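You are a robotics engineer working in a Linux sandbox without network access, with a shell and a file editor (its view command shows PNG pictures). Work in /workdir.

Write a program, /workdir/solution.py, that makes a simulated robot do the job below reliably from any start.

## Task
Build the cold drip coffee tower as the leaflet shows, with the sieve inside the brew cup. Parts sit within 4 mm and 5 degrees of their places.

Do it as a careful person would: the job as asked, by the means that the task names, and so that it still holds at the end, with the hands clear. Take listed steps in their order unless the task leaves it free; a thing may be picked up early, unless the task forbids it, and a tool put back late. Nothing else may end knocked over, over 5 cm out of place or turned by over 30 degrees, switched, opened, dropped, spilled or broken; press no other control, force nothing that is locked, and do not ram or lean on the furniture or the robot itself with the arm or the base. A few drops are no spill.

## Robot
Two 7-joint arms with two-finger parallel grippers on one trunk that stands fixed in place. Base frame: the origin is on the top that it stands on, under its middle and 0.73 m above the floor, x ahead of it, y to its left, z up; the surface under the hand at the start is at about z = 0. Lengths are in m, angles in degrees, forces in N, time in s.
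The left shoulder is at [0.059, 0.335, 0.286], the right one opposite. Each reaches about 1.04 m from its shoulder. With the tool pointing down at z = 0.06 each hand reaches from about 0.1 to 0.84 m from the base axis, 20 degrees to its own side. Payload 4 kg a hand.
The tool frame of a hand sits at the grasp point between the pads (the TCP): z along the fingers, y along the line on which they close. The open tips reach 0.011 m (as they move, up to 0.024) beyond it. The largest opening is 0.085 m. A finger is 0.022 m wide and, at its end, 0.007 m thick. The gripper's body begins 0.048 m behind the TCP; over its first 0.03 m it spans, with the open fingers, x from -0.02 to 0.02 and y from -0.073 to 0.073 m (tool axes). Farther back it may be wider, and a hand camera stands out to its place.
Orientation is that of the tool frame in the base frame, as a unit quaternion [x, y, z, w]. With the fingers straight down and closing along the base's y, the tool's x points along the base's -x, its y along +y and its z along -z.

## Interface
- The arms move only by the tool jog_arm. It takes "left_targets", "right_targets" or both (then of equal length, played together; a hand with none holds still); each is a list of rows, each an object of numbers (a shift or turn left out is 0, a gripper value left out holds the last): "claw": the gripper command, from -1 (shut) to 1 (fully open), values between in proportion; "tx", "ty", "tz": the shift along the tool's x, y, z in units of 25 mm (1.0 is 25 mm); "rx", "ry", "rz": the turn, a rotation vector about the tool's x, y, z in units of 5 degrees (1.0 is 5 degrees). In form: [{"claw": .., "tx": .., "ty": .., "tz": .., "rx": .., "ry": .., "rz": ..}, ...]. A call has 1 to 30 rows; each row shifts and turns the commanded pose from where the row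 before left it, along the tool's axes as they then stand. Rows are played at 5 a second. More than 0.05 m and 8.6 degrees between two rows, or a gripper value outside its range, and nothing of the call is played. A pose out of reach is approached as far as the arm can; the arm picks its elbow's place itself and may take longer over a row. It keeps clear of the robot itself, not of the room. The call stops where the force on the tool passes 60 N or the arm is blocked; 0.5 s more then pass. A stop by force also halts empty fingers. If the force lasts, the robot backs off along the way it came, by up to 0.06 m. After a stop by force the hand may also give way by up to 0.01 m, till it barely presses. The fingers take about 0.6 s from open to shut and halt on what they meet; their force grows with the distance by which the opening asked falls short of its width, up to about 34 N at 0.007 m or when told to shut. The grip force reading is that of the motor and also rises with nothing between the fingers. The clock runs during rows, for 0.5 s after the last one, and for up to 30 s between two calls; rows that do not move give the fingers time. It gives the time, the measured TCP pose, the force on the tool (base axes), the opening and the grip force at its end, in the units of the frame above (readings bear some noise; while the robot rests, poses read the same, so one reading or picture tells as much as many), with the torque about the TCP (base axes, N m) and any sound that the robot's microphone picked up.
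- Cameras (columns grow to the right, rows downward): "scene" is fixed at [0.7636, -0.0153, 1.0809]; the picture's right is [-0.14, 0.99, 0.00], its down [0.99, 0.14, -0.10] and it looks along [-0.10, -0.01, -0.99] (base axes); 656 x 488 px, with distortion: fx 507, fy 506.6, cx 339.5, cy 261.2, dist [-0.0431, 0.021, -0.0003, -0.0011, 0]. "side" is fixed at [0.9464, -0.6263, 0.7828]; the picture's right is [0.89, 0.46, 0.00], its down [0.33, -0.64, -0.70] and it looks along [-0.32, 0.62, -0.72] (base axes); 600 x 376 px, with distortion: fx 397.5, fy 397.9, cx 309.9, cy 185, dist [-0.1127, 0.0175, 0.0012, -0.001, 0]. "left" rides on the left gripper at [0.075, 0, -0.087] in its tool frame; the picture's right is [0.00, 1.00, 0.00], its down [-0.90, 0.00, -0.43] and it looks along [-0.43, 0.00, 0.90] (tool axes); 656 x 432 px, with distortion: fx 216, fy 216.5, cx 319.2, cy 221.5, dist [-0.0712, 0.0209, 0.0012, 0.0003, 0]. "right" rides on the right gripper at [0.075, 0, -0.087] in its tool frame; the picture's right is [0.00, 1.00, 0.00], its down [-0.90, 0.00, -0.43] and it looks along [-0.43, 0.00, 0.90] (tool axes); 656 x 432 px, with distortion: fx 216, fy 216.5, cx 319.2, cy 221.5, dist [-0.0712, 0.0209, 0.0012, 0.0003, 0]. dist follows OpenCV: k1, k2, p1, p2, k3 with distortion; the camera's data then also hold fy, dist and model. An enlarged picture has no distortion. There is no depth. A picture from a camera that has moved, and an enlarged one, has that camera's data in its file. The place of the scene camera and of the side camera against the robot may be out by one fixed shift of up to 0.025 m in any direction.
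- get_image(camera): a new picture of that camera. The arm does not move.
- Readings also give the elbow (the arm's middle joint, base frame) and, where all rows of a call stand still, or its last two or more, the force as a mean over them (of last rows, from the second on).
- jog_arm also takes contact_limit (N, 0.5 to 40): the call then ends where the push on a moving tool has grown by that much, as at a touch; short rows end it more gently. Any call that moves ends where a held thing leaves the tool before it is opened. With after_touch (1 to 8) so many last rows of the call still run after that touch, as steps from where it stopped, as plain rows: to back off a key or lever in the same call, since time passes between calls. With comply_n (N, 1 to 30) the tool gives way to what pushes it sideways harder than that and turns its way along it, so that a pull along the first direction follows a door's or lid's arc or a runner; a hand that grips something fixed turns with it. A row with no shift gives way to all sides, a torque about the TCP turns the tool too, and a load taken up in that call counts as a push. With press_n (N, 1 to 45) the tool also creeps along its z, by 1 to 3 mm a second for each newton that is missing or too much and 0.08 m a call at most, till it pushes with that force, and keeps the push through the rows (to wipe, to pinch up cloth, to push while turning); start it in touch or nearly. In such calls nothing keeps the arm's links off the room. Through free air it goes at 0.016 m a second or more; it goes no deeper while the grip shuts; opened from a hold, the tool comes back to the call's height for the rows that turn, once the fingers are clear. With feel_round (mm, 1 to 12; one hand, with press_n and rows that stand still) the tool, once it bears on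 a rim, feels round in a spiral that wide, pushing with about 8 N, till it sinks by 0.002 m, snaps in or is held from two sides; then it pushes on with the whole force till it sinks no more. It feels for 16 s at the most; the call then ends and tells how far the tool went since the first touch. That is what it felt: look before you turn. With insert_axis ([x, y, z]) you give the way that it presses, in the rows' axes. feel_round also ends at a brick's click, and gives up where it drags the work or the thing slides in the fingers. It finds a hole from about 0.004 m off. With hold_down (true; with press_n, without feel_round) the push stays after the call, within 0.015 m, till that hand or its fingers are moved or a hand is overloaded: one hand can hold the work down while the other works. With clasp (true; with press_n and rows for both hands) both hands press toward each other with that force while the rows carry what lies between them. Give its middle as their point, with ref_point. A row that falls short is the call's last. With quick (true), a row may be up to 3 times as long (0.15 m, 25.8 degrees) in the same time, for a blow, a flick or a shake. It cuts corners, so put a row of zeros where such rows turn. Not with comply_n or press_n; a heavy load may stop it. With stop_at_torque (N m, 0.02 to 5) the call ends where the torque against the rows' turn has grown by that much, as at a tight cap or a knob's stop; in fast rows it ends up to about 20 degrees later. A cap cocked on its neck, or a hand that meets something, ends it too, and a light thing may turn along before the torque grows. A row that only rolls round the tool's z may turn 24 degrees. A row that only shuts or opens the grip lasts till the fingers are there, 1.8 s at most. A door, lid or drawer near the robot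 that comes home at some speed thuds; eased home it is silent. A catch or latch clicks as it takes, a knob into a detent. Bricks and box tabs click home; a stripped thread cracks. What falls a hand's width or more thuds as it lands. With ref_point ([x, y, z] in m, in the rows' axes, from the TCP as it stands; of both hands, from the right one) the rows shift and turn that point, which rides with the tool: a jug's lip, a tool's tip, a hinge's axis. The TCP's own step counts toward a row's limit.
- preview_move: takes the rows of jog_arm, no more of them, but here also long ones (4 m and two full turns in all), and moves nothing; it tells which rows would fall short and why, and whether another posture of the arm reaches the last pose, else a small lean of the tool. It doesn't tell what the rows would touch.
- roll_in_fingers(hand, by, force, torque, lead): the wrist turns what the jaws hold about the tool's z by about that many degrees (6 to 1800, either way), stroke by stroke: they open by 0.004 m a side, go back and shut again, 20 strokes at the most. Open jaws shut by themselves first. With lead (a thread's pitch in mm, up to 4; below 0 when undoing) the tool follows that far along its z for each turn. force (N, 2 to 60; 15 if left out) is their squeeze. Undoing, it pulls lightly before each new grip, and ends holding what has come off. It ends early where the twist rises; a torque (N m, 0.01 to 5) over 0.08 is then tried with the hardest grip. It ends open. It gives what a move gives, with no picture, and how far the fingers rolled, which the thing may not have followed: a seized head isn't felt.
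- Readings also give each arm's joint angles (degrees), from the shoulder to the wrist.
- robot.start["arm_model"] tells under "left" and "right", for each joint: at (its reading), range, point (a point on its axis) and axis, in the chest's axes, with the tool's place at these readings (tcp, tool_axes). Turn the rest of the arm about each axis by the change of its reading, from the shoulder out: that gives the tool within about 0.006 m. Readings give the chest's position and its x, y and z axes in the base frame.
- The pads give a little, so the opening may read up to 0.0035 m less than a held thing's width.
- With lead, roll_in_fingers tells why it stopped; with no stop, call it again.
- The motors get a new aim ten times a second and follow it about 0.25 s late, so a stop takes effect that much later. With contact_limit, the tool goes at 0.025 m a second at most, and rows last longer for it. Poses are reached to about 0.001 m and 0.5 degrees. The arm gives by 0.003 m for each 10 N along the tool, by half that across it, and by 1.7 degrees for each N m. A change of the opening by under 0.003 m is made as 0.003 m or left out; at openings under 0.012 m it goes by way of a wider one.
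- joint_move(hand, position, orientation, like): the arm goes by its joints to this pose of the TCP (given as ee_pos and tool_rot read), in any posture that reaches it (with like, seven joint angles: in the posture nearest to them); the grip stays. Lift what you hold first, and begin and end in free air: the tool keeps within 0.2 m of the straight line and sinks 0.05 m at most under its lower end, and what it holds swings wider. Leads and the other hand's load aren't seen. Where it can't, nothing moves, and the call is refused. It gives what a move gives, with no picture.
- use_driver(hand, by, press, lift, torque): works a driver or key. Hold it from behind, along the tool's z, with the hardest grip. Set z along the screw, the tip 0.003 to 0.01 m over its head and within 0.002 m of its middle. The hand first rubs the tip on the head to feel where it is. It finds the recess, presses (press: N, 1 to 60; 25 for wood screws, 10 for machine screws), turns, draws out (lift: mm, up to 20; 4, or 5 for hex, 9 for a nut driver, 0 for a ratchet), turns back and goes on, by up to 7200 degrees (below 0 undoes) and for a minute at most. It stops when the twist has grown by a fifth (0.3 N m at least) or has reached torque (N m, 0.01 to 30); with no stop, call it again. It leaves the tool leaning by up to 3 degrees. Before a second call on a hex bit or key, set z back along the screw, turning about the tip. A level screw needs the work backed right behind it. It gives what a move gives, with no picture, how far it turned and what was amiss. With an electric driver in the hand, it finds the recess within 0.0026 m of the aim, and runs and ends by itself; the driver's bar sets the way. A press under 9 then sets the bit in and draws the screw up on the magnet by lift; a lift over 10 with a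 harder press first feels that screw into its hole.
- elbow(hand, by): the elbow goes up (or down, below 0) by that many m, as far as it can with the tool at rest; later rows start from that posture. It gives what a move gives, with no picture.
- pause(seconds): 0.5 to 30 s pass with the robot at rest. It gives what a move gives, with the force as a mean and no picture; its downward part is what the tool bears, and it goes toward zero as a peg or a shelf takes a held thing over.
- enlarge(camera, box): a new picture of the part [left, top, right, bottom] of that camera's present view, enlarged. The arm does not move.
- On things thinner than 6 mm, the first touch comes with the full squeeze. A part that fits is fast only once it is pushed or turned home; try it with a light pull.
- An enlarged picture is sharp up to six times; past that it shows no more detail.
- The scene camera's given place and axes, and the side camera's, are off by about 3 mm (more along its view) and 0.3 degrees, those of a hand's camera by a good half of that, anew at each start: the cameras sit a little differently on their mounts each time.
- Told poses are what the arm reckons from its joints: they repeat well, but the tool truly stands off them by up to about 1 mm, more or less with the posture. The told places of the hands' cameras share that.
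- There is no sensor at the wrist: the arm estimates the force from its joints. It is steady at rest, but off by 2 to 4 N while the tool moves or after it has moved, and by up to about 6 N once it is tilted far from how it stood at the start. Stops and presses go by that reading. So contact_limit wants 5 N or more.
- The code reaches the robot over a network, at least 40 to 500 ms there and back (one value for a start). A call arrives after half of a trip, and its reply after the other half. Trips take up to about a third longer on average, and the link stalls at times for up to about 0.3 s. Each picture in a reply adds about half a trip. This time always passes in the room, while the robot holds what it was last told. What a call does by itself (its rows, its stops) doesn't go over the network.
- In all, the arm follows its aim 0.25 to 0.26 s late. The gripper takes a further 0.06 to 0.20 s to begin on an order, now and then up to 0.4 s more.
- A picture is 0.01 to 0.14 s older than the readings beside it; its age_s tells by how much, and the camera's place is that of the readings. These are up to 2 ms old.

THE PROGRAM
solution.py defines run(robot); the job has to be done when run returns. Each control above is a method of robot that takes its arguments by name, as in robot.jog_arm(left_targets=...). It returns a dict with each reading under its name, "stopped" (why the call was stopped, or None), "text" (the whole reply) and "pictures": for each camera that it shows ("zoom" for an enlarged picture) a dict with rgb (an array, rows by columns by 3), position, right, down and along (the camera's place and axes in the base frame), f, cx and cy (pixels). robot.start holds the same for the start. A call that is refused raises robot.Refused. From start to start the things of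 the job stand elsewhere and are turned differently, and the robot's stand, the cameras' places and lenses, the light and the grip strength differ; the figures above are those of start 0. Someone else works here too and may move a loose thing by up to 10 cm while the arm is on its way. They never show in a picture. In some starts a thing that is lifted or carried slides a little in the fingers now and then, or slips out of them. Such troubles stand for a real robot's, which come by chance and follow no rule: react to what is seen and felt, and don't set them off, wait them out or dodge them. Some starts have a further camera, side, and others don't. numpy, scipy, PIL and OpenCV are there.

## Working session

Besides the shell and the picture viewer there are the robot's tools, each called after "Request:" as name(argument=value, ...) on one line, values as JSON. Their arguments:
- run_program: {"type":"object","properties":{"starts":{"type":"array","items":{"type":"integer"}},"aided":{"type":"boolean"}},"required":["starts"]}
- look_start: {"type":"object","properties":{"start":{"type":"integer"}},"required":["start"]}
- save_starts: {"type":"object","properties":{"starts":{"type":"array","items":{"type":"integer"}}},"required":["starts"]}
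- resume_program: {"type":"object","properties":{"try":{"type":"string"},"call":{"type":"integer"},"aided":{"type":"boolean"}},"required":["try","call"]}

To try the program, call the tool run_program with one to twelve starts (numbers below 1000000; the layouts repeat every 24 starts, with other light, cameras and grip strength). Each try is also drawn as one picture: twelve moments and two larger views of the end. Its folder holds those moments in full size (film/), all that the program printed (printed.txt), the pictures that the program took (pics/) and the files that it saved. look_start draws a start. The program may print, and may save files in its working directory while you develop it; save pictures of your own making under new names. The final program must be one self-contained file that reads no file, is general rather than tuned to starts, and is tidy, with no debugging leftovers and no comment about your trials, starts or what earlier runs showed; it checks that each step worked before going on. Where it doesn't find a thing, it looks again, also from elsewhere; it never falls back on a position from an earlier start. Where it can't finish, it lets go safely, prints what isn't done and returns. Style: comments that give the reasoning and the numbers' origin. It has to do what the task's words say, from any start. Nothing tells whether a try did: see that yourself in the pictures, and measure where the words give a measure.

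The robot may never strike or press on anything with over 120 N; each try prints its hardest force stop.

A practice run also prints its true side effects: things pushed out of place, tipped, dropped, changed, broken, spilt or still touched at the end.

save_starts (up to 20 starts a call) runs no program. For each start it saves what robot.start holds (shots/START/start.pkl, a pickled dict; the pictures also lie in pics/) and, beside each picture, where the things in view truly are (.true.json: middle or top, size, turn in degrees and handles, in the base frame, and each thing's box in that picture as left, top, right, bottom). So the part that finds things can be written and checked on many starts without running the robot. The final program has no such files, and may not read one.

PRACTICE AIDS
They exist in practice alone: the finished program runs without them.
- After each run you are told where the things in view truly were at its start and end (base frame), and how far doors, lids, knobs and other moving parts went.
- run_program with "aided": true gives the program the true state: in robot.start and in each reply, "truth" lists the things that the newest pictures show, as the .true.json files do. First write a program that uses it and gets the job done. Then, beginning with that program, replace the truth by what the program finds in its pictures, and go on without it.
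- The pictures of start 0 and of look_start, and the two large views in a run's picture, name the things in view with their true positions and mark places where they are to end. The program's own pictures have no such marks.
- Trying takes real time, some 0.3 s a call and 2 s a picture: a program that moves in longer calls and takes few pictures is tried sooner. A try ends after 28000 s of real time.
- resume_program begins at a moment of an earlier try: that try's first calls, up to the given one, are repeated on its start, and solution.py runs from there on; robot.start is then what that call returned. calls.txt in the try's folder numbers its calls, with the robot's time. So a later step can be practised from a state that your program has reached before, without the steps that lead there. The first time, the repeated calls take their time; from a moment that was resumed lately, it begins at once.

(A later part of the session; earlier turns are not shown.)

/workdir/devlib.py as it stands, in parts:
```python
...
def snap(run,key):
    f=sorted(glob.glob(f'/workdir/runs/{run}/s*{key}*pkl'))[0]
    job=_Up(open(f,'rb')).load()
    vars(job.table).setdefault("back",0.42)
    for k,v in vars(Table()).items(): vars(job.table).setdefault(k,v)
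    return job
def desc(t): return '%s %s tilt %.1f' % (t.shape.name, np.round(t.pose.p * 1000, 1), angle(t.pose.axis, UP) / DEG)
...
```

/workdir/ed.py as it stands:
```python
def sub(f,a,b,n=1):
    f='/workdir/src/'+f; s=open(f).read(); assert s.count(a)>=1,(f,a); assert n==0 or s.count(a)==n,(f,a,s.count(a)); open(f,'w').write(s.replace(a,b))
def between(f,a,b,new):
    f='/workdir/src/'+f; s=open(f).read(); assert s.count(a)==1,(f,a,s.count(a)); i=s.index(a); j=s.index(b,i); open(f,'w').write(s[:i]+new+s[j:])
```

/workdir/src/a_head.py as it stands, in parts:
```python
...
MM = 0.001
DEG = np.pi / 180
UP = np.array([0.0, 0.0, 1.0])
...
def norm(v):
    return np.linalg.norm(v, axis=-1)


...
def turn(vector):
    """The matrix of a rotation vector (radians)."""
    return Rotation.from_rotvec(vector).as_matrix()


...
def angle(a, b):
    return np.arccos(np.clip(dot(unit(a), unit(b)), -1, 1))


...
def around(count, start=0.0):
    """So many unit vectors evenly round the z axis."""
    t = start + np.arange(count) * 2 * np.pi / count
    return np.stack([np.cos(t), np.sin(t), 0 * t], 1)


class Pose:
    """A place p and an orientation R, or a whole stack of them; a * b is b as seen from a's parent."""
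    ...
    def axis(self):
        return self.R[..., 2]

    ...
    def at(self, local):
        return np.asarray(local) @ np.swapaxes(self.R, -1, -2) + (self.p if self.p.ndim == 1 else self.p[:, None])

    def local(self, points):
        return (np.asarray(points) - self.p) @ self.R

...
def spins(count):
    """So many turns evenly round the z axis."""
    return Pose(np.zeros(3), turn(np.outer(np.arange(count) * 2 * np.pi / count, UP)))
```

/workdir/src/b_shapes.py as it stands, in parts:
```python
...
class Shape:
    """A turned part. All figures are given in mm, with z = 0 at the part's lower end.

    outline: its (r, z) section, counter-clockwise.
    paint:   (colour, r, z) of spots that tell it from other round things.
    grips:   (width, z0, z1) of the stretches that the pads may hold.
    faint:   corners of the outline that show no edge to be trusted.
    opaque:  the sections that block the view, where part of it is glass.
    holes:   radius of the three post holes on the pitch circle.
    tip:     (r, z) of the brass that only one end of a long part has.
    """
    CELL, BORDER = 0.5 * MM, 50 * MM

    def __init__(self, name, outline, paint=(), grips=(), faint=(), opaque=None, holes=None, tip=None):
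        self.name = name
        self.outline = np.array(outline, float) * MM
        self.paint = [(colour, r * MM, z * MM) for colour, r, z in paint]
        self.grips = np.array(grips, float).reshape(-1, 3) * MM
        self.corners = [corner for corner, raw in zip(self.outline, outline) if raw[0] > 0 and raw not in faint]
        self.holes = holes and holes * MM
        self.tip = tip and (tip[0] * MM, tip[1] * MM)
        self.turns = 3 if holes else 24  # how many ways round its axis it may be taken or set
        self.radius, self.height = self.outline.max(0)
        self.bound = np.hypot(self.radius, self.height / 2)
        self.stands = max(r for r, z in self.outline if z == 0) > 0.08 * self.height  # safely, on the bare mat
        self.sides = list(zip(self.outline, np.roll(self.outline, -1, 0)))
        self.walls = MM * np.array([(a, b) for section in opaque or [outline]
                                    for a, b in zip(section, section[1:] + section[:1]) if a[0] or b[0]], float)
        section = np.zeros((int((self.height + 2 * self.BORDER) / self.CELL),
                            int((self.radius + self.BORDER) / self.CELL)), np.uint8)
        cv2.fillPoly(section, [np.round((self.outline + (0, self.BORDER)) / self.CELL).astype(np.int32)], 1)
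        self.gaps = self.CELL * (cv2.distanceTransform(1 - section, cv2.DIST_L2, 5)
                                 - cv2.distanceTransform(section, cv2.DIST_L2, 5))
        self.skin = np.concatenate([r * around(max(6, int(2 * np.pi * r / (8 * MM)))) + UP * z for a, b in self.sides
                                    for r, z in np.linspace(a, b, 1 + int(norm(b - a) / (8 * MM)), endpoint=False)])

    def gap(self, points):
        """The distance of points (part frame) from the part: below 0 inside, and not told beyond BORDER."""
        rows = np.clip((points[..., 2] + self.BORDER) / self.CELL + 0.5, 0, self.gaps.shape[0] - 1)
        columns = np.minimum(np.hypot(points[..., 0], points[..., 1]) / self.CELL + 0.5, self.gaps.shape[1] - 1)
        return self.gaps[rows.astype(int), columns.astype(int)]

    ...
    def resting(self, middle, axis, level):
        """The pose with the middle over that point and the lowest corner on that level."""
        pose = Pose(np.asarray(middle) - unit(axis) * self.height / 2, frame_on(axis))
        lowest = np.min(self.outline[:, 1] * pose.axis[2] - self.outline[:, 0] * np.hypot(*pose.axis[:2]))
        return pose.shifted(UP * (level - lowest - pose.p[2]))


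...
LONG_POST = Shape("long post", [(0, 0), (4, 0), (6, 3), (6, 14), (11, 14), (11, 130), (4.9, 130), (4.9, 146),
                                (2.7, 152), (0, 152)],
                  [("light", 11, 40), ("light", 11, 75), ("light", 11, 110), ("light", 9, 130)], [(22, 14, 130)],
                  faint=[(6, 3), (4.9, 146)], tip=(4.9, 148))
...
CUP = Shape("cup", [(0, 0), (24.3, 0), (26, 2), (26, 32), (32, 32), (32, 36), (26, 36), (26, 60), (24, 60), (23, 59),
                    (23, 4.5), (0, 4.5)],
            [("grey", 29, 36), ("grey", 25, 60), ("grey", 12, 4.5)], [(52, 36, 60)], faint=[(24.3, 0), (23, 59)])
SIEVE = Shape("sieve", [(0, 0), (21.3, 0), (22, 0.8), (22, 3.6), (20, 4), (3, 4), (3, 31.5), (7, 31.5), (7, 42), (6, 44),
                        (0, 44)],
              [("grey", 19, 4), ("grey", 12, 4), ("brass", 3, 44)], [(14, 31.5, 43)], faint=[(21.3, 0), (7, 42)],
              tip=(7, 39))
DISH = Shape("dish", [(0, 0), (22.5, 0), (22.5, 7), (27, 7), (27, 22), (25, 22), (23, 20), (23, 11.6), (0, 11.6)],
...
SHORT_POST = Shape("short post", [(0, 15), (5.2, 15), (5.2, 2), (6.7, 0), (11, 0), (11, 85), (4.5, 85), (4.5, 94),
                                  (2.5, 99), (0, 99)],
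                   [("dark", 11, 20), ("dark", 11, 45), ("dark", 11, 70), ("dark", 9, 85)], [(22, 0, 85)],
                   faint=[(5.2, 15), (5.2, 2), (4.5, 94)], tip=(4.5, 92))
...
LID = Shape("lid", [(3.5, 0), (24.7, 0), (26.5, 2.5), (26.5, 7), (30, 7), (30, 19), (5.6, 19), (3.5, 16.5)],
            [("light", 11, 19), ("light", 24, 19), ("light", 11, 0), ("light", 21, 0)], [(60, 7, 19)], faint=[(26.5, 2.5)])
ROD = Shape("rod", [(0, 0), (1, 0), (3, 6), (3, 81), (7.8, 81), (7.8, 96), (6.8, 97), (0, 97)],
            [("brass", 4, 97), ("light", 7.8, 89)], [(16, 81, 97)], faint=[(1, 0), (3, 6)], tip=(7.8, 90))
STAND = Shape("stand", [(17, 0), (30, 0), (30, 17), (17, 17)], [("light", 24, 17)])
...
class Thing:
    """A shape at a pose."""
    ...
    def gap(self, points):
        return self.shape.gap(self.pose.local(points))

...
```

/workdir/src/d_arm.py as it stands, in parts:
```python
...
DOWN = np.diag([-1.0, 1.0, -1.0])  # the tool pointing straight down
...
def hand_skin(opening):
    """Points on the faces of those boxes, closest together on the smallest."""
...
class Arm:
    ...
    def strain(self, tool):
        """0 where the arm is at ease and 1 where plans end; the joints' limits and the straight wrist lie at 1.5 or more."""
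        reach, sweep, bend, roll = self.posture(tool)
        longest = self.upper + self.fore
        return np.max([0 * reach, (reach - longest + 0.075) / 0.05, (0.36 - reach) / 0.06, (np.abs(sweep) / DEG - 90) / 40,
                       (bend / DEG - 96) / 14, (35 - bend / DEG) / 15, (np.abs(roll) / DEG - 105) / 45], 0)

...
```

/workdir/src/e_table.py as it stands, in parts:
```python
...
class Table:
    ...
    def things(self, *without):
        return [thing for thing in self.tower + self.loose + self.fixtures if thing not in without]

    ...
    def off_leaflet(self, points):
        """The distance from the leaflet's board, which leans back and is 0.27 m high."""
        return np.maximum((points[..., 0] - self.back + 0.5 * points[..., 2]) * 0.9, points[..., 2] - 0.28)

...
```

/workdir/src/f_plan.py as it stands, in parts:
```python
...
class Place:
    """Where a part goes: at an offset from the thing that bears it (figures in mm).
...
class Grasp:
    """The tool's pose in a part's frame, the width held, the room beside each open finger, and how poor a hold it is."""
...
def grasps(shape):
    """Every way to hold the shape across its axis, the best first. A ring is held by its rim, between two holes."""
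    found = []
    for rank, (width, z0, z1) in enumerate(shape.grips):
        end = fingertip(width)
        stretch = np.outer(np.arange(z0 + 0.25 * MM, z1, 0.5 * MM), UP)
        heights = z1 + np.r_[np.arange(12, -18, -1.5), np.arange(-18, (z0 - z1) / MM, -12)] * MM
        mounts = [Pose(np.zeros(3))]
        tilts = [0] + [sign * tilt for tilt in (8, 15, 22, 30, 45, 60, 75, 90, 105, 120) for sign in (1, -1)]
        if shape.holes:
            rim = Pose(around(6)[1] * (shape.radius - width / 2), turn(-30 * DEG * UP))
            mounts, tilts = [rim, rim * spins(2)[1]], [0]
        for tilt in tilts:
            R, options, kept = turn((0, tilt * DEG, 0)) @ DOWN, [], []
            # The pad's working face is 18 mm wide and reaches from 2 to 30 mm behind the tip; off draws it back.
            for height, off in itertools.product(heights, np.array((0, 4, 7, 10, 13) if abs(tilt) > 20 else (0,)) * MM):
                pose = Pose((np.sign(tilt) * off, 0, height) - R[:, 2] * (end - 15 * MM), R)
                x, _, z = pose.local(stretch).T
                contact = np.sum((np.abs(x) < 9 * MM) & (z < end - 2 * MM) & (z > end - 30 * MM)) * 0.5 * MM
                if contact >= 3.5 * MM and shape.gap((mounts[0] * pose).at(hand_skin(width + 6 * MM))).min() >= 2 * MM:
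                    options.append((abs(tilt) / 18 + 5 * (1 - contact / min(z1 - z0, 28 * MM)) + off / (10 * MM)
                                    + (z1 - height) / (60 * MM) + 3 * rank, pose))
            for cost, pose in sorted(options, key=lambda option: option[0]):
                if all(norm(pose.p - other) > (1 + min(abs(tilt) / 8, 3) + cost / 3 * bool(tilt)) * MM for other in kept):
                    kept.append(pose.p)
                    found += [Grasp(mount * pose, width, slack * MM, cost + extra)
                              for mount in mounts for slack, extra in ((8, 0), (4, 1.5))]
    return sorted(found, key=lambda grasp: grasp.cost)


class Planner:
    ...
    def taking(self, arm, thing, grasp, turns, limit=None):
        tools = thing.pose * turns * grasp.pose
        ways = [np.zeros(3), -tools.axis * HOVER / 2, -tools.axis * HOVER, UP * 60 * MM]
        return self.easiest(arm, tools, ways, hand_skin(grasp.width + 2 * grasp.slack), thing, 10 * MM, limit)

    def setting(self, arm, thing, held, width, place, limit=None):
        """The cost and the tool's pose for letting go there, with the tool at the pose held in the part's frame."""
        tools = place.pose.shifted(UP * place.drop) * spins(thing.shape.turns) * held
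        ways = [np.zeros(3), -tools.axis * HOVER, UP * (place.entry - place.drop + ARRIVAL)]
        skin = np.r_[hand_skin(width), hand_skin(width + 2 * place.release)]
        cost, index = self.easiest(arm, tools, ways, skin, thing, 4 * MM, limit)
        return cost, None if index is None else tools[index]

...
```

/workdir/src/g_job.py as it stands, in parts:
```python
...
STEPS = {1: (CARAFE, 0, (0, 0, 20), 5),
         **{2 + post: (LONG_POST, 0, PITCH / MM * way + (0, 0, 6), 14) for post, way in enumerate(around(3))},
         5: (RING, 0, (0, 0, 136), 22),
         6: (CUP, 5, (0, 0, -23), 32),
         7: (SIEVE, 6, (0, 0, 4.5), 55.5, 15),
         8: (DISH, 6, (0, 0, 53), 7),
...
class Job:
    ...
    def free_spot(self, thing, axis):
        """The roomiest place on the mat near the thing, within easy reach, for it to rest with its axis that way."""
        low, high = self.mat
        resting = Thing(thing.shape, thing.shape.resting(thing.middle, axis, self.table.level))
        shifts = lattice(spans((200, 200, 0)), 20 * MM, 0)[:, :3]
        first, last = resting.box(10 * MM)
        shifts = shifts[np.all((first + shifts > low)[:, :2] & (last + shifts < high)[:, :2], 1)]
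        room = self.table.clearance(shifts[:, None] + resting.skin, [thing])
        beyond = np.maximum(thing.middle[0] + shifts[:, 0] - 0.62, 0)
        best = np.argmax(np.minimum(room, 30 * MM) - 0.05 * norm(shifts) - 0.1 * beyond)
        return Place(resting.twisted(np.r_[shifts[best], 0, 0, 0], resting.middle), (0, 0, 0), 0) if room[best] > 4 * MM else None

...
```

```bash
cd /workdir && cat /tmp/a.txt | tail -8; grep -n "does not sit right" runs/026_start120/log.txt; awk '/does not sit right/{print NR}' runs/026_start120/log.txt | head -1 | xargs -I{} sh -c 'sed -n "$(({}-32)),$(({}+40))p" runs/026_start120/log.txt' | cut -c1-220
```

```text
long post two [ 717. -157.] az 1 d 247 gap 22 cost 8.2 w 22 14s
long post two [ 670. -131.] az 80 d 196 gap 5 cost 8.0 w 22 11s
long post two [643. -82.] az 175 d 141 gap 1 cost 8.6 w 22 7s
long post two [498. -96.] az -75 d 132 gap 2 cost 8.2 w 22 7s
long post direct [642. -27.] az -111 d 105 gap 13 cost 7.8 w 22 1s
long post two [ 731. -187.] az -39 d 278 gap 9 cost 9.5 w 22 7s
long post direct [543. -81.] az -179 d 106 gap 15 cost 7.8 w 22 1s
long post direct [ 609. -108.] az 155 d 145 gap 1 cost 10.3 w 22 2s
44: 159.5 TROUBLE the reservoir does not sit right
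  77.3     long post [ 694.2 -391.9    8.3] tilt 0.0 0.85 credit [1.]
  77.3     long post [ 694.2 -273.1    8.3] tilt 0.0 0.83 credit [1.]
  77.3     short post [694.2 221.8   8.3] tilt 0.0 0.80 credit [1.]
  77.3     short post [694.1 340.5   8.3] tilt 0.0 0.76 credit [1.]
  77.3     short post [694.1 281.1   8.3] tilt 0.0 0.75 credit [1.]
  77.3     rod [702.4  25.5   8.3] tilt 0.0 0.77 credit [1.]
  77.3 stand stand [480.7 137.9   8.3] tilt 0.0
  77.3 gather d002 3.7s missing []
  77.3     reservoir [526.  116.8  34.3] tilt 82.5 0.64 credit [1.]
  77.3 SNAP s0033_ready.pkl
  77.3 CHOOSE ('right', 'reservoir [526.  116.8  34.3] tilt 82.5', 'tilt 75', array([-10.88,   0.  ,  97.54]), 'slack', 0.008, 'cost 6.69') 1.3s
  92.4   grip right 76.0 -> 76.0 0.1
  99.7   locate d003 reservoir [525.6 118.7  33.7] tilt 81.2 moved [ 0.  0. -0.] 0.0deg agr [0.73 0.68] shifts [0. 0. 0.] [0. 0. 0.] 0.3s
  99.7   confirm - [('dish', 0.46), ('lid', 0.78), ('short post', 0.73), ('rod', 0.85)]  []
 105.0   locate d004 reservoir [525.6 118.7  34. ] tilt 81.2 moved [-0.05 -0.04  0.26] 0.0deg agr [0.64] shifts [0. 0. 0.] 0.1s
 108.8   feel right left 0.4 F [0.1 0.3 1.5] j [ 23  65 -27  49  19  69 102] 
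 114.2   grip right 0.0 -> 60.1 26.4
 129.5   grip left 85.0 -> 85.3 0.0
 129.5   locate d005 reservoir [476.8 134.9  56.3] tilt 0.2 moved [-3.86 -2.57  0.81] 0.4deg agr [0.5  0.69] shifts [0. 0. 0.] [0. 0. 0.] 0.4s
 133.4       TRUTH blue water reservoir [484. 142.  84.] tilt 0
 133.4   locate d006 reservoir [481.7 138.3  31.2] tilt 0.4 moved [-3.28 -0.27 -0.14] 0.2deg agr [0.54 0.69] shifts [0. 0. 0.] [0. 0. 0.] 0.4s
 141.6   feel right left 0.9 F [ 0.2 -3.4  1.7] j [  2  70 -28  86 -67  56 -34] 
 141.6       TRUTH blue water reservoir [483. 142.  61.] tilt 1
 141.6   locate d007 reservoir [480.4 139.1   8.3] tilt 0.5 moved [-3.05 -0.58 -0.33] 0.3deg agr [0.68 0.7 ] shifts [0. 0. 0.] [0. 0. 0.] 0.3s
 141.6   insert True miss 1.6
 144.2   grip right 68.1 -> 68.5 0.1
 149.2   locate d008 reservoir [482.7 141.2  10.2] tilt 0.2 moved [2.08 3.56 0.94] 0.2deg agr [0.49 0.76] shifts [0. 0. 0.] [0. 0. 0.] 0.4s
 149.2   LIKE sight reservoir 0.62 agr 0.65 marks [273, 425]
 156.1   locate d009 reservoir [482.3 141.5  10.2] tilt 0.0 moved [1.7  3.61 0.91] 0.0deg agr [0.79 0.75] shifts [0. 0. 0.] [0. 0. 0.] 0.4s
 156.1   LIKE sight reservoir 0.71 agr 0.77 marks [337, 425]
 159.5   locate d010 reservoir [482.5 141.3  10.3] tilt 0.2 moved [2.01 3.44 0.95] 0.2deg agr [0.71 0.73] shifts [0. 0. 0.] [0. 0. 0.] 0.4s
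 159.5   LIKE sight reservoir 0.63 agr 0.72 marks [356, 425]
 159.5 TROUBLE the reservoir does not sit right
 159.5 SNAP s0074_survey.pkl
 168.9   confirm - [('ring', 0.88), ('ring', 0.77), ('carafe', 0.86), ('cup', 0.78), ('dish', 0.71), ('lid', 0.8), ('sieve', 0.77), ('long post', 0.85), ('long post', 0.8), ('long post', 0.83), ('short post', 0.75), ('sh
 168.9 CHOOSE ('right', 'carafe [ 499.1 -215.8    8.3] tilt 0.0', 'tilt 0', array([ 0.  ,  0.  , 85.77]), 'slack', 0.008, 'cost 0.05') 0.3s
 174.3   grip right 62.0 -> 62.3 0.0
 180.0   locate d011 carafe [ 498.6 -216.8    9.1] tilt 0.1 moved [-0.56 -1.09  0.83] 0.1deg agr [0.91 0.91] shifts [0. 0. 0.] [0. 0. 0.] 0.3s
 180.0   confirm - [('ring', 0.35), ('cup', 0.69), ('sieve', 0.46)]  []
 186.3   locate d012 carafe [ 498.9 -217.1    9. ] tilt 0.1 moved [ 0.36 -0.32 -0.08] 0.0deg agr [0.93] shifts [0. 0. 0.] 0.0s
 190.0   feel right left 0.9 F [ 0.  -0.3 -0.5] j [ 18  34   6 103  -5  43   6] 
 194.2   grip right 0.0 -> 45.9 27.0
 204.8   grip left 85.0 -> 85.3 0.0
 204.8   locate d013 carafe [550.3 -26.8  62.2] tilt 0.9 moved [-0.08 -0.56 -0.39] 0.7deg agr [0.87 0.78] shifts [-0.03 -0.03 -0.54] [ 0.03  0.6  -0.29] 0.3s
 211.0   locate d014 carafe [550.4 -25.4  39.1] tilt 0.2 moved [ 0.12 -0.31  0.18] 0.5deg agr [0.87 0.72] shifts [ 0.07 -0.02 -0.36] [-0.06  0.77 -0.35] 0.3s
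 218.1   feel right left 0.7 F [ 1.2  0.4 -1. ] j [32 46  2 74 -2 60 -1] 
 218.1   locate d015 carafe [550.2 -25.   28.5] tilt 0.1 moved [ 0.27 -0.26 -0.3 ] 0.5deg agr [0.89 0.7 ] shifts [ 0.01 -0.01 -0.76] [-0.04  0.71 -0.42] 0.3s
 218.1   insert True miss 0.4
 220.9   grip right 53.9 -> 53.9 0.1
 226.0   locate d016 carafe [549.9 -25.3  28.4] tilt 0.2 moved [-0.24  0.09  0.08] 0.2deg agr [0.92 0.78] shifts [ 0.05 -0.   -0.66] [-0.1   0.49 -0.34] 0.3s
 226.0   LIKE sight carafe 0.85 agr 0.85 marks [327, 329]
 226.0 PLACED carafe [550.1 -25.3  28.3] tilt 0.0 off [-0.24  0.09] cpu 4 real 279
 226.0 SNAP s0116_step1.pkl
 226.0 CHOOSE ('right', 'long post [ 693.8 -332.9    8.3] tilt 0.0', 'tilt 0', array([  0.  ,   0.  , 124.24]), 'slack', 0.008, 'cost 0.25') 0.3s
 232.8   grip right 38.0 -> 38.1 0.1
 238.8   locate d017 long post [ 694.9 -335.4    8.9] tilt 0.3 moved [ 1.41 -2.25  0.56] 0.3deg agr [0.72 0.82] shifts [0. 0. 0.] [0. 0. 0.] 0.2s
 238.8   confirm - [('ring', 0.3), ('cup', 0.76), ('sieve', 0.69), ('long post', 0.94), ('long post', 0.85)]  []
 245.1   locate d018 long post [ 694.7 -335.2    8.8] tilt 0.3 moved [-0.2   0.25 -0.06] 0.0deg agr [0.82] shifts [0. 0. 0.] 0.0s
 248.8   feel right left 0.6 F [ 1.7 -0.1 -0.4] j [ 0 53  0 54  0 72 46] 
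 251.4   grip right 0.0 -> 22.0 26.6
 267.3     move left [0.52 0.15 0.19] err 2.6 mm 0.22 deg j [ 15  43  24  82 -47  85 -35] pred [-46  84 -36] strain 0.00
 268.3   grip left 85.0 -> 85.3 0.2
 268.3   locate d019 long post [582.  -76.3  58.8] tilt 0.2 moved [0.81 0.1  0.56] 0.2deg agr [0.76 0.79] shifts [ 0.09 -0.12 -0.56] [ 0.12  0.67 -0.63] 0.2s
 272.3   locate d020 long post [580.9 -76.7  34.9] tilt 0.3 moved [ 0.25 -0.42  0.49] 0.2deg agr [0.87 0.81] shifts [ 0.13 -0.15 -0.03] [ 0.24  0.48 -0.54] 0.3s
 280.6   feel right left 0.5 F [ 0.8  1.8 -1.8] j [27 44  3 72 -2 64  6] 
 280.6   locate d021 long post [580.8 -77.1  14.2] tilt 0.2 moved [ 0.09 -0.42 -0.35] 0.4deg agr [0.86 0.83] shifts [ 0.29 -0.12 -0.55] [-0.07  0.68 -0.58] 0.3s
 280.6   insert True miss 0.9
 283.4   grip right 30.0 -> 30.7 0.2
 288.4   locate d022 long post [580.7 -77.2  13.7] tilt 0.2 moved [ 0.68  0.07 -0.63] 0.2deg agr [0.84 0.86] shifts [ 0.14 -0.02 -0.71] [-0.13  0.52 -0.6 ] 0.2s
 288.4   LIKE sight long post 0.79 agr 0.85 marks [111, 101]
 288.4 PLACED long post [580.9 -77.1  14.3] tilt 0.0 off [ 30.55 -51.96] cpu 4 real 367
 288.4 SNAP s0152_step2.pkl
 288.4 CHOOSE ('right', 'long post [ 693.9 -397.9    8.3] tilt 0.0', 'tilt 8', array([  1.29,   0.  , 124.15]), 'slack', 0.008, 'cost 0.69') 0.1s
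```

```bash
cd /workdir && cp -r src old/src_026 && cat > e1.py <<'EOF'
from ed import *
# ---- shapes
sub('b_shapes.py','''    tip:     (r, z) of the brass that only one end of a long part has.
''','''    tip:     (r, z) of the brass that only one end of a long part has.
    lies:    the tilt of its axis in degrees when it lies on its side, which follows from the outline.
''')
sub('b_shapes.py','holes=None, tip=None):\n        self.name = name\n','holes=None, tip=None, lies=90):\n        self.name, self.lies = name, lies\n')
sub('b_shapes.py','''[(52, 36, 60)], faint=[(24.3, 0), (23, 59)])''','''[(52, 36, 60)], faint=[(24.3, 0), (23, 59)], lies=79)''')
sub('b_shapes.py','''              tip=(7, 39))''','''              tip=(7, 39), lies=111)''')
sub('b_shapes.py','''[(16, 81, 97)], faint=[(1, 0), (3, 6)], tip=(7.8, 90))''','''[(16, 81, 97), (6, 6, 81)], faint=[(1, 0), (3, 6)], tip=(7.8, 90), lies=86.3)''')
# ---- grasps
between('f_plan.py','''        tilts = [0] + [sign''','''    return sorted(found, key=lambda grasp''','''        tilts = [0] + [sign * tilt for tilt in (8, 15, 22, 30, 45, 60, 75, 90, 105, 120, 135) for sign in (1, -1)]
        if shape.holes:
            rim = Pose(around(6)[1] * (shape.radius - width / 2), turn(-30 * DEG * UP))
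            mounts, tilts = [rim, rim * spins(2)[1]], [0]
        for tilt, lying in itertools.product(tilts, (False, True)):
            R, options, kept = turn((0, tilt * DEG, 0)) @ DOWN, [], []
            offs = np.array((0, 4, 7, 10, 13) if abs(tilt) > 20 else (0,)) * MM
            if lying:  # on a thin part that lies on the mat, the corner of the pad has to stay 3 mm over the mat
                offs = [np.abs(R[0]) @ (11, 0, 15) * MM - max(width / 2 - 3 * MM, 3 * MM)] * int(abs(tilt) >= 30 and width < 30 * MM)
            # The pad's working face is 18 mm wide and reaches from 2 to 30 mm behind the tip; off draws it back.
            for height, off in itertools.product(heights, offs):
                pose = Pose((np.sign(tilt) * off, 0, height) - R[:, 2] * (end - 15 * MM), R)
                x, _, z = pose.local(stretch).T
                contact = np.sum((np.abs(x) < 9 * MM) & (z < end - 2 * MM) & (z > end - 30 * MM)) * 0.5 * MM
                if contact >= 3.5 * MM and shape.gap((mounts[0] * pose).at(hand_skin(width + 6 * MM))).min() >= 2 * MM:
                    options.append((abs(tilt) / 18 + 5 * (1 - contact / min(z1 - z0, 28 * MM)) + off / (10 * MM)
                                    + (z1 - height) / (60 * MM) + 3 * rank, pose))
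            for cost, pose in sorted(options, key=lambda option: option[0]):
                if all(norm(pose.p - other) > (1 + min(abs(tilt) / 8, 3) + cost / 3 * bool(tilt)) * MM for other in kept):
                    kept.append(pose.p)
                    found += [Grasp(mount * pose, width, slack * MM, cost + extra)
                              for mount in mounts for slack, extra in ((8, 0), (4, 1.5))]
''')
sub('g_job.py','''        best = np.argmax(np.minimum(room, 30 * MM) - 0.05 * norm(shifts) - 0.1 * beyond)''','''        cramped = np.maximum(0.2 - norm((thing.middle + shifts - self.table.foot)[:, :2]), 0)  # the hand needs room too
        best = np.argmax(np.minimum(room, 30 * MM) - 0.05 * norm(shifts) - 0.1 * beyond - 0.2 * cramped)''')
EOF
python e1.py; cat > t37.py <<'EOF'
from devlib import *
for s in (ROD,SHORT_POST,LONG_POST,SIEVE,LID,CUP):
    t=time.time(); g=grasps(s); print(s.name,len(g),'%.1fs'%(time.time()-t))
for g in grasps(ROD):
    if g.slack>0.005 and g.pose.axis[0]<0.01:
        sk=g.pose.at(hand_skin(g.width+2*g.slack)); print('w %.0f tilt %.0f'%(g.width*1000,angle(g.pose.axis,-UP)/DEG),np.round(g.pose.p*1000),'reach %.1f'%(-sk[:,0].min()*1000),'cost %.1f'%g.cost)
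EOF
python t37.py | head -90
```

```text
rod 770 0.3s
short post 1024 0.3s
long post 1280 0.3s
sieve 384 0.1s
lid 392 0.1s
cup 200 0.1s
w 16 tilt 0 [  0.   0. 103.] reach 97.0 cost 0.1
w 16 tilt 0 [  0.   0. 102.] reach 97.0 cost 0.1
w 16 tilt 0 [  0.   0. 100.] reach 97.0 cost 0.1
w 16 tilt 0 [ 0.  0. 99.] reach 97.0 cost 0.1
w 16 tilt 0 [ 0.  0. 97.] reach 97.0 cost 0.2
w 16 tilt 0 [ 0.  0. 96.] reach 97.0 cost 0.2
w 16 tilt 0 [ 0.  0. 94.] reach 97.0 cost 0.2
w 16 tilt 0 [ 0.  0. 93.] reach 97.0 cost 0.2
w 16 tilt 0 [ 0.  0. 91.] reach 97.0 cost 0.2
w 16 tilt 0 [  0.   0. 105.] reach 97.0 cost 0.5
w 16 tilt 8 [  1.   0. 103.] reach 84.2 cost 0.5
w 16 tilt 8 [  1.   0. 100.] reach 84.2 cost 0.5
w 16 tilt 8 [ 1.  0. 97.] reach 84.2 cost 0.6
w 16 tilt 8 [ 1.  0. 94.] reach 84.2 cost 0.6
w 16 tilt 8 [ 1.  0. 91.] reach 84.2 cost 0.7
w 16 tilt 0 [ 0.  0. 90.] reach 97.0 cost 0.7
w 16 tilt 15 [  2.   0. 103.] reach 71.6 cost 0.9
w 16 tilt 0 [  0.   0. 106.] reach 97.0 cost 0.9
w 16 tilt 15 [ 2.  0. 99.] reach 71.6 cost 1.0
w 16 tilt 15 [ 2.  0. 94.] reach 71.6 cost 1.0
w 16 tilt 22 [  4.   0. 103.] reach 57.9 cost 1.3
w 16 tilt 22 [ 4.  0. 98.] reach 57.9 cost 1.3
w 16 tilt 0 [  0.   0. 108.] reach 97.0 cost 1.4
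w 16 tilt 8 [  1.   0. 106.] reach 84.2 cost 1.4
w 16 tilt 15 [ 2.  0. 90.] reach 71.6 cost 1.4
w 16 tilt 22 [ 4.  0. 94.] reach 57.9 cost 1.4
w 16 tilt 22 [ 4.  0. 89.] reach 57.9 cost 1.7
w 16 tilt 30 [  5.   0. 104.] reach 41.3 cost 1.7
w 16 tilt 30 [ 5.  0. 98.] reach 41.3 cost 1.8
w 16 tilt 0 [  0.   0. 109.] reach 97.0 cost 1.8
w 16 tilt 30 [ 5.  0. 92.] reach 41.3 cost 1.9
w 16 tilt 22 [ 11.   0. 100.] reach 50.9 cost 2.0
w 16 tilt 15 [  2.   0. 108.] reach 71.6 cost 2.1
w 16 tilt 30 [  9.   0. 101.] reach 37.3 cost 2.1
w 16 tilt 30 [ 9.  0. 95.] reach 37.3 cost 2.2
w 16 tilt 0 [  0.   0. 111.] reach 97.0 cost 2.3
w 16 tilt 8 [  1.   0. 109.] reach 84.2 cost 2.3
w 16 tilt 45 [ 7.  0. 99.] reach 17.7 cost 2.6
w 16 tilt 45 [ 7.  0. 93.] reach 17.7 cost 2.7
w 16 tilt 0 [  0.   0. 112.] reach 97.0 cost 2.7
w 16 tilt 22 [  8.   0. 106.] reach 53.9 cost 2.7
w 16 tilt 22 [  4.   0. 109.] reach 57.9 cost 2.7
w 16 tilt 45 [ 11.   0. 102.] reach 13.7 cost 2.9
w 16 tilt 0 [  0.   0. 114.] reach 97.0 cost 3.2
w 16 tilt 30 [  5.   0. 110.] reach 41.3 cost 3.3
w 16 tilt 15 [  2.   0. 112.] reach 71.6 cost 3.4
w 16 tilt 60 [ 8.  0. 96.] reach 17.7 cost 3.4
w 16 tilt 45 [14.  0. 98.] reach 10.7 cost 3.5
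w 16 tilt 0 [  0.   0. 115.] reach 97.0 cost 3.6
w 16 tilt 8 [  1.   0. 114.] reach 84.2 cost 3.6
w 16 tilt 22 [11.  0. 94.] reach 50.9 cost 3.8
w 16 tilt 30 [ 12.   0. 105.] reach 34.3 cost 3.9
w 16 tilt 60 [ 8.  0. 90.] reach 17.7 cost 4.0
w 16 tilt 45 [ 7.  0. 87.] reach 17.7 cost 4.0
w 16 tilt 60 [15.  0. 99.] reach 10.7 cost 4.1
w 16 tilt 22 [ 14.   0. 106.] reach 47.9 cost 4.3
w 16 tilt 75 [ 9.  0. 92.] reach 16.5 cost 4.3
w 16 tilt 45 [  7.   0. 107.] reach 17.7 cost 4.5
w 16 tilt 22 [  4.   0. 115.] reach 57.9 cost 4.5
w 6 tilt 30 [ 5.  0. 35.] reach 41.3 cost 4.8
w 16 tilt 30 [15.  0. 99.] reach 31.3 cost 4.8
w 6 tilt 0 [ 0.  0. 24.] reach 97.0 cost 4.8
w 16 tilt 22 [ 11.   0. 110.] reach 50.9 cost 4.8
w 16 tilt 60 [15.  0. 93.] reach 10.7 cost 5.0
w 16 tilt 75 [16.  0. 93.] reach 9.5 cost 5.0
w 16 tilt 60 [  8.   0. 102.] reach 17.7 cost 5.1
w 16 tilt 30 [  5.   0. 116.] reach 41.3 cost 5.1
w 16 tilt 90 [ 9.  0. 90.] reach 14.1 cost 5.1
w 6 tilt 8 [ 1.  0. 24.] reach 84.2 cost 5.3
w 16 tilt 45 [14.  0. 92.] reach 10.7 cost 5.4
w 16 tilt 60 [ 15.   0. 105.] reach 10.7 cost 5.5
w 16 tilt 45 [ 11.   0. 111.] reach 13.7 cost 5.6
w 16 tilt 75 [ 9.  0. 86.] reach 16.5 cost 5.6
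w 16 tilt 30 [ 12.   0. 111.] reach 34.3 cost 5.7
w 16 tilt 75 [ 9.  0. 98.] reach 16.5 cost 5.8
w 16 tilt 90 [16.  0. 90.] reach 7.1 cost 5.8
w 16 tilt 45 [ 17.   0. 104.] reach 7.7 cost 5.8
w 6 tilt 22 [ 4.  0. 24.] reach 57.9 cost 5.9
w 16 tilt 30 [12.  0. 89.] reach 34.3 cost 5.9
w 16 tilt 105 [ 9.  0. 87.] reach 16.5 cost 6.0
w 6 tilt 30 [ 5.  0. 23.] reach 41.3 cost 6.0
w 16 tilt 90 [19.  0. 90.] reach 4.1 cost 6.1
w 16 tilt 30 [ 17.   0. 108.] reach 29.3 cost 6.3
w 16 tilt 30 [ 17.   0. 101.] reach 29.3 cost 6.4Exception ignored on flushing sys.stdout:
BrokenPipeError: [Errno 32] Broken pipe
```

```bash
cd /workdir && cat > t38.py <<'EOF'
from devlib import *
job=snap('026_start107','step14'); t=job.table; shape,support,*fig=STEPS[15]; place=Place(t.seated[support],*fig)
thing=[x for x in t.loose if x.shape is shape][0]; t.loose.remove(thing)
for c,az in (((679,-18),51),((704,62),-37),((630,156),118),((505,215),-147),((600,-150),0)):
    a=around(1,az*DEG)[0]*np.sin(86.3*DEG)+UP*np.cos(86.3*DEG); x=Thing(shape,shape.resting(np.r_[c,0]*MM,a,t.level)); t.loose.append(x)
    print('---',c,az); n=0
    for g in grasps(ROD):
        for arm in job.arms:
            tk,i=job.plan.taking(arm,x,g,spins(24),np.inf)
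            if i is not None and g.slack<0.005:
                st=job.plan.setting(arm,x,g.pose,g.width,place,np.inf)[0]; n+=1
                if n<9: print(arm.name,'w %.0f tilt %.0f'%(g.width*1000,angle(g.pose.axis,-UP)/DEG),np.round(g.pose.p*1000),'cost %.1f take %.1f set %.1f'%(g.cost,tk,st))
    print(n); t.loose.remove(x)
EOF
python t38.py
```

```text
--- (679, -18) 51
right w 16 tilt 120 [22.  0. 89.] cost 13.0 take 1.4 set inf
right w 16 tilt 120 [-22.   0.  89.] cost 13.0 take 1.5 set inf
right w 16 tilt 135 [20.  0. 84.] cost 14.0 take 1.7 set inf
right w 16 tilt 135 [-20.   0.  84.] cost 14.0 take 1.1 set inf
4
--- (704, 62) -37
0
--- (630, 156) 118
left w 16 tilt 60 [21.  0. 96.] cost 9.2 take 3.1 set inf
left w 16 tilt 60 [22.  0. 99.] cost 9.7 take 2.7 set inf
left w 16 tilt 60 [22.  0. 91.] cost 9.8 take 4.5 set inf
3
--- (505, 215) -147
0
--- (600, -150) 0
right w 16 tilt 90 [19.  0. 90.] cost 7.6 take 0.0 set inf
right w 16 tilt 75 [21.  0. 93.] cost 8.9 take 2.0 set inf
right w 16 tilt 75 [21.  0. 86.] cost 9.5 take 1.4 set inf
right w 16 tilt 90 [19.  0. 82.] cost 9.6 take 0.0 set inf
right w 16 tilt 90 [19.  0. 97.] cost 9.7 take 1.5 set 1.0
left w 16 tilt 105 [21.  0. 90.] cost 10.5 take 1.9 set inf
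right w 16 tilt 105 [21.  0. 90.] cost 10.5 take 2.6 set inf
left w 16 tilt 105 [-21.   0.  90.] cost 10.5 take 2.0 set inf
19
```

```bash
cd /workdir && cat > t39.py <<'EOF'
from devlib import *
job=snap('026_start107','step14'); t=job.table; shape,support,*fig=STEPS[15]; place=Place(t.seated[support],*fig)
thing=[x for x in t.loose if x.shape is shape][0]; t.loose.remove(thing)
print([desc(f) for f in t.fixtures])
for c,az in (((679,-18),51),((704,62),-37),((505,215),-147)):
    a=around(1,az*DEG)[0]*np.sin(86.3*DEG)+UP*np.cos(86.3*DEG); x=Thing(shape,shape.resting(np.r_[c,0]*MM,a,t.level))
    print('---',c,az)
    for g in grasps(ROD):
        if g.slack<0.005 and abs(angle(g.pose.axis,-UP)/DEG-90)<1 and abs(g.pose.p[0])>0.018:
            tools=x.pose*spins(24)*g.pose; i=np.argmin(tools.axis[:,2]); tool=tools[i]; cl=tool.at(hand_skin(g.width+2*g.slack))
            gaps=sorted((round(o.gap(cl).min()*1000),o.shape.name) for o in t.things())[:2]
            print(np.round(g.pose.p*1000),'w %.0f'%(g.width*1000),'floor %.1f'%((cl[:,2].min()-t.level)*1000),'strain',[round(float(a_.strain(tool)),1) for a_ in job.arms],gaps,'leaf %.0f'%(t.off_leaflet(cl).min()*1000))
EOF
python t39.py
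```

```text
['bars [522.  394.5   7.6] tilt 0.0', 'bars [ 524.3 -244.     7.6] tilt 0.0', 'rack [ 695.1 -290.     7.6] tilt 0.0', 'rack [ 694.8 -230.5    7.6] tilt 0.0', 'rack [ 694.5 -171.2    7.6] tilt 0.0', 'peg [692.5 322.8   7.6] tilt 0.0', 'peg [692.  441.1   7.6] tilt 0.0', 'peg [692.3 382.    7.6] tilt 0.0', 'block [701.8 126.9   7.6] tilt 0.0', 'stand [480.2 238.    7.6] tilt 0.0']
--- (679, -18) 51
[19.  0. 90.] w 16 floor 2.0 strain [1.5, 1.2] [(17, 'ring'), (41, 'long post')] leaf 228
[-19.   0.  90.] w 16 floor 2.0 strain [1.5, 1.2] [(17, 'ring'), (41, 'long post')] leaf 228
[19.  0. 82.] w 16 floor 1.5 strain [1.4, 1.1] [(16, 'ring'), (36, 'long post')] leaf 224
[-19.   0.  82.] w 16 floor 1.5 strain [1.4, 1.1] [(16, 'ring'), (36, 'long post')] leaf 224
[19.  0. 97.] w 16 floor 2.5 strain [1.5, 1.3] [(18, 'ring'), (43, 'ring')] leaf 233
[-19.   0.  97.] w 16 floor 2.5 strain [1.5, 1.3] [(18, 'ring'), (44, 'ring')] leaf 233
[ 19.   0. 100.] w 16 floor 2.7 strain [1.5, 1.4] [(19, 'ring'), (43, 'ring')] leaf 234
[-19.   0. 100.] w 16 floor 2.7 strain [1.5, 1.4] [(19, 'ring'), (43, 'ring')] leaf 234
[21.  0. 68.] w 6 floor 2.5 strain [1.4, 0.8] [(15, 'ring'), (27, 'long post')] leaf 216
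[-21.   0.  68.] w 6 floor 2.5 strain [1.4, 1.1] [(15, 'ring'), (27, 'long post')] leaf 216
[19.  0. 51.] w 6 floor -0.6 strain [1.3, 0.5] [(16, 'ring'), (20, 'long post')] leaf 205
[-19.   0.  51.] w 6 floor -0.6 strain [1.3, 1.1] [(16, 'ring'), (20, 'long post')] leaf 205
[19.  0. 39.] w 6 floor -1.4 strain [1.3, 0.3] [(17, 'ring'), (21, 'long post')] leaf 198
[21.  0. 51.] w 6 floor 1.4 strain [1.3, 0.5] [(15, 'ring'), (20, 'long post')] leaf 206
[-19.   0.  39.] w 6 floor -1.4 strain [1.3, 1.0] [(17, 'ring'), (21, 'long post')] leaf 198
[-21.   0.  51.] w 6 floor 1.4 strain [1.3, 1.1] [(15, 'ring'), (20, 'long post')] leaf 206
[19.  0. 27.] w 6 floor -2.1 strain [1.3, 0.1] [(16, 'ring'), (20, 'long post')] leaf 191
[21.  0. 39.] w 6 floor 0.6 strain [1.3, 0.3] [(15, 'ring'), (21, 'long post')] leaf 199
[-19.   0.  27.] w 6 floor -2.1 strain [1.3, 1.0] [(16, 'ring'), (20, 'long post')] leaf 191
[-21.   0.  39.] w 6 floor 0.6 strain [1.3, 1.0] [(15, 'ring'), (21, 'long post')] leaf 199
[19.  0. 15.] w 6 floor -2.9 strain [1.2, 0.0] [(18, 'ring'), (20, 'long post')] leaf 184
[21.  0. 27.] w 6 floor -0.1 strain [1.3, 0.1] [(15, 'ring'), (20, 'long post')] leaf 192
[-19.   0.  15.] w 6 floor -2.9 strain [1.2, 1.0] [(18, 'ring'), (20, 'long post')] leaf 184
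[-21.   0.  27.] w 6 floor -0.1 strain [1.3, 1.0] [(15, 'ring'), (20, 'long post')] leaf 192
[21.  0. 15.] w 6 floor -0.9 strain [1.2, 0.0] [(16, 'ring'), (20, 'long post')] leaf 185
[-21.   0.  15.] w 6 floor -0.9 strain [1.2, 1.0] [(16, 'ring'), (20, 'long post')] leaf 185
--- (704, 62) -37
[19.  0. 90.] w 16 floor 1.4 strain [1.3, 2.6] [(34, 'ring'), (36, 'ring')] leaf 266
[-19.   0.  90.] w 16 floor 1.4 strain [1.4, 2.6] [(14, 'ring'), (39, 'block')] leaf 247
[19.  0. 82.] w 16 floor 0.9 strain [1.2, 2.5] [(28, 'ring'), (29, 'ring')] leaf 261
[-19.   0.  82.] w 16 floor 0.9 strain [1.5, 2.5] [(8, 'ring'), (32, 'block')] leaf 242
[19.  0. 97.] w 16 floor 1.8 strain [1.5, 2.6] [(40, 'ring'), (43, 'ring')] leaf 272
[-19.   0.  97.] w 16 floor 1.8 strain [1.5, 2.6] [(19, 'ring'), (47, 'block')] leaf 253
[ 19.   0. 100.] w 16 floor 2.0 strain [1.5, 2.7] [(44, 'ring'), (46, 'ring')] leaf 274
[-19.   0. 100.] w 16 floor 2.0 strain [1.5, 2.7] [(22, 'ring'), (50, 'bars')] leaf 255
[21.  0. 68.] w 6 floor 2.0 strain [0.9, 2.4] [(15, 'ring'), (16, 'ring')] leaf 251
[-21.   0.  68.] w 6 floor 2.0 strain [1.5, 2.4] [(-2, 'ring'), (18, 'block')] leaf 232
[19.  0. 51.] w 6 floor -1.1 strain [0.6, 2.3] [(2, 'ring'), (2, 'ring')] leaf 238
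[-19.   0.  51.] w 6 floor -1.1 strain [1.5, 2.3] [(-1, 'ring'), (4, 'block')] leaf 219
[19.  0. 39.] w 6 floor -1.8 strain [0.4, 2.2] [(-2, 'ring'), (2, 'ring')] leaf 229
[21.  0. 51.] w 6 floor 0.9 strain [0.6, 2.3] [(2, 'ring'), (4, 'ring')] leaf 239
[-19.   0.  39.] w 6 floor -1.8 strain [1.6, 2.2] [(-2, 'ring'), (-2, 'ring')] leaf 210
[-21.   0.  51.] w 6 floor 0.9 strain [1.5, 2.3] [(-3, 'ring'), (6, 'block')] leaf 219
[19.  0. 27.] w 6 floor -2.6 strain [0.1, 2.2] [(-2, 'ring'), (-2, 'ring')] leaf 220
[21.  0. 39.] w 6 floor 0.2 strain [0.4, 2.2] [(-4, 'ring'), (4, 'ring')] leaf 230
[-19.   0.  27.] w 6 floor -2.6 strain [1.6, 2.2] [(-2, 'ring'), (-1, 'ring')] leaf 201
[-21.   0.  39.] w 6 floor 0.2 strain [1.6, 2.2] [(-3, 'ring'), (-2, 'ring')] leaf 211
[19.  0. 15.] w 6 floor -3.4 strain [0.0, 2.1] [(-2, 'ring'), (-2, 'ring')] leaf 211
[21.  0. 27.] w 6 floor -0.6 strain [0.1, 2.2] [(-4, 'ring'), (1, 'ring')] leaf 221
[-19.   0.  15.] w 6 floor -3.4 strain [1.6, 2.1] [(-9, 'long post'), (-2, 'ring')] leaf 192
[-21.   0.  27.] w 6 floor -0.6 strain [1.6, 2.2] [(-3, 'ring'), (-3, 'ring')] leaf 202
[21.  0. 15.] w 6 floor -1.4 strain [0.0, 2.1] [(-3, 'ring'), (0, 'ring')] leaf 212
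[-21.   0.  15.] w 6 floor -1.4 strain [1.6, 2.1] [(-9, 'long post'), (-3, 'ring')] leaf 193
--- (505, 215) -147
[19.  0. 90.] w 16 floor 1.1 strain [0.0, 1.2] [(-6, 'stand'), (5, 'ring')] leaf 9
[-19.   0.  90.] w 16 floor 1.1 strain [0.0, 0.8] [(-6, 'stand'), (5, 'ring')] leaf 25
[19.  0. 82.] w 16 floor 0.6 strain [0.0, 1.2] [(-6, 'stand'), (6, 'ring')] leaf 15
[-19.   0.  82.] w 16 floor 0.6 strain [0.0, 0.9] [(-6, 'stand'), (6, 'ring')] leaf 30
[19.  0. 97.] w 16 floor 1.6 strain [0.0, 1.2] [(1, 'stand'), (5, 'ring')] leaf 4
[-19.   0.  97.] w 16 floor 1.6 strain [0.0, 0.6] [(1, 'stand'), (5, 'ring')] leaf 20
[ 19.   0. 100.] w 16 floor 1.8 strain [0.0, 1.2] [(4, 'stand'), (6, 'ring')] leaf 1
[-19.   0. 100.] w 16 floor 1.8 strain [0.0, 0.6] [(4, 'stand'), (6, 'ring')] leaf 17
[21.  0. 68.] w 6 floor 1.8 strain [0.0, 1.2] [(-6, 'stand'), (5, 'ring')] leaf 26
[-21.   0.  68.] w 6 floor 1.8 strain [0.0, 1.2] [(-6, 'stand'), (5, 'ring')] leaf 42
[19.  0. 51.] w 6 floor -1.2 strain [0.0, 1.5] [(-6, 'stand'), (8, 'ring')] leaf 37
[-19.   0.  51.] w 6 floor -1.2 strain [0.0, 1.5] [(-6, 'stand'), (8, 'ring')] leaf 53
[19.  0. 39.] w 6 floor -2.0 strain [0.0, 1.7] [(-7, 'stand'), (10, 'ring')] leaf 46
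[21.  0. 51.] w 6 floor 0.7 strain [0.0, 1.5] [(-6, 'stand'), (6, 'ring')] leaf 38
[-19.   0.  39.] w 6 floor -2.0 strain [0.0, 1.7] [(-7, 'stand'), (10, 'ring')] leaf 62
[-21.   0.  51.] w 6 floor 0.7 strain [0.0, 1.5] [(-6, 'stand'), (6, 'ring')] leaf 54
[19.  0. 27.] w 6 floor -2.8 strain [0.0, 1.9] [(-5, 'stand'), (14, 'ring')] leaf 54
[21.  0. 39.] w 6 floor -0.0 strain [0.0, 1.7] [(-7, 'stand'), (8, 'ring')] leaf 47
[-19.   0.  27.] w 6 floor -2.8 strain [0.0, 1.9] [(-5, 'stand'), (14, 'ring')] leaf 70
[-21.   0.  39.] w 6 floor -0.0 strain [0.0, 1.7] [(-7, 'stand'), (8, 'ring')] leaf 62
[19.  0. 15.] w 6 floor -3.6 strain [0.0, 2.1] [(6, 'stand'), (20, 'ring')] leaf 63
[21.  0. 27.] w 6 floor -0.8 strain [0.0, 1.9] [(-5, 'stand'), (13, 'ring')] leaf 55
[-19.   0.  15.] w 6 floor -3.6 strain [0.0, 2.1] [(6, 'stand'), (20, 'ring')] leaf 79
[-21.   0.  27.] w 6 floor -0.8 strain [0.0, 1.9] [(-5, 'stand'), (13, 'ring')] leaf 71
[21.  0. 15.] w 6 floor -1.6 strain [0.0, 2.2] [(6, 'stand'), (19, 'ring')] leaf 64
[-21.   0.  15.] w 6 floor -1.6 strain [0.0, 2.2] [(6, 'stand'), (19, 'ring')] leaf 80
```

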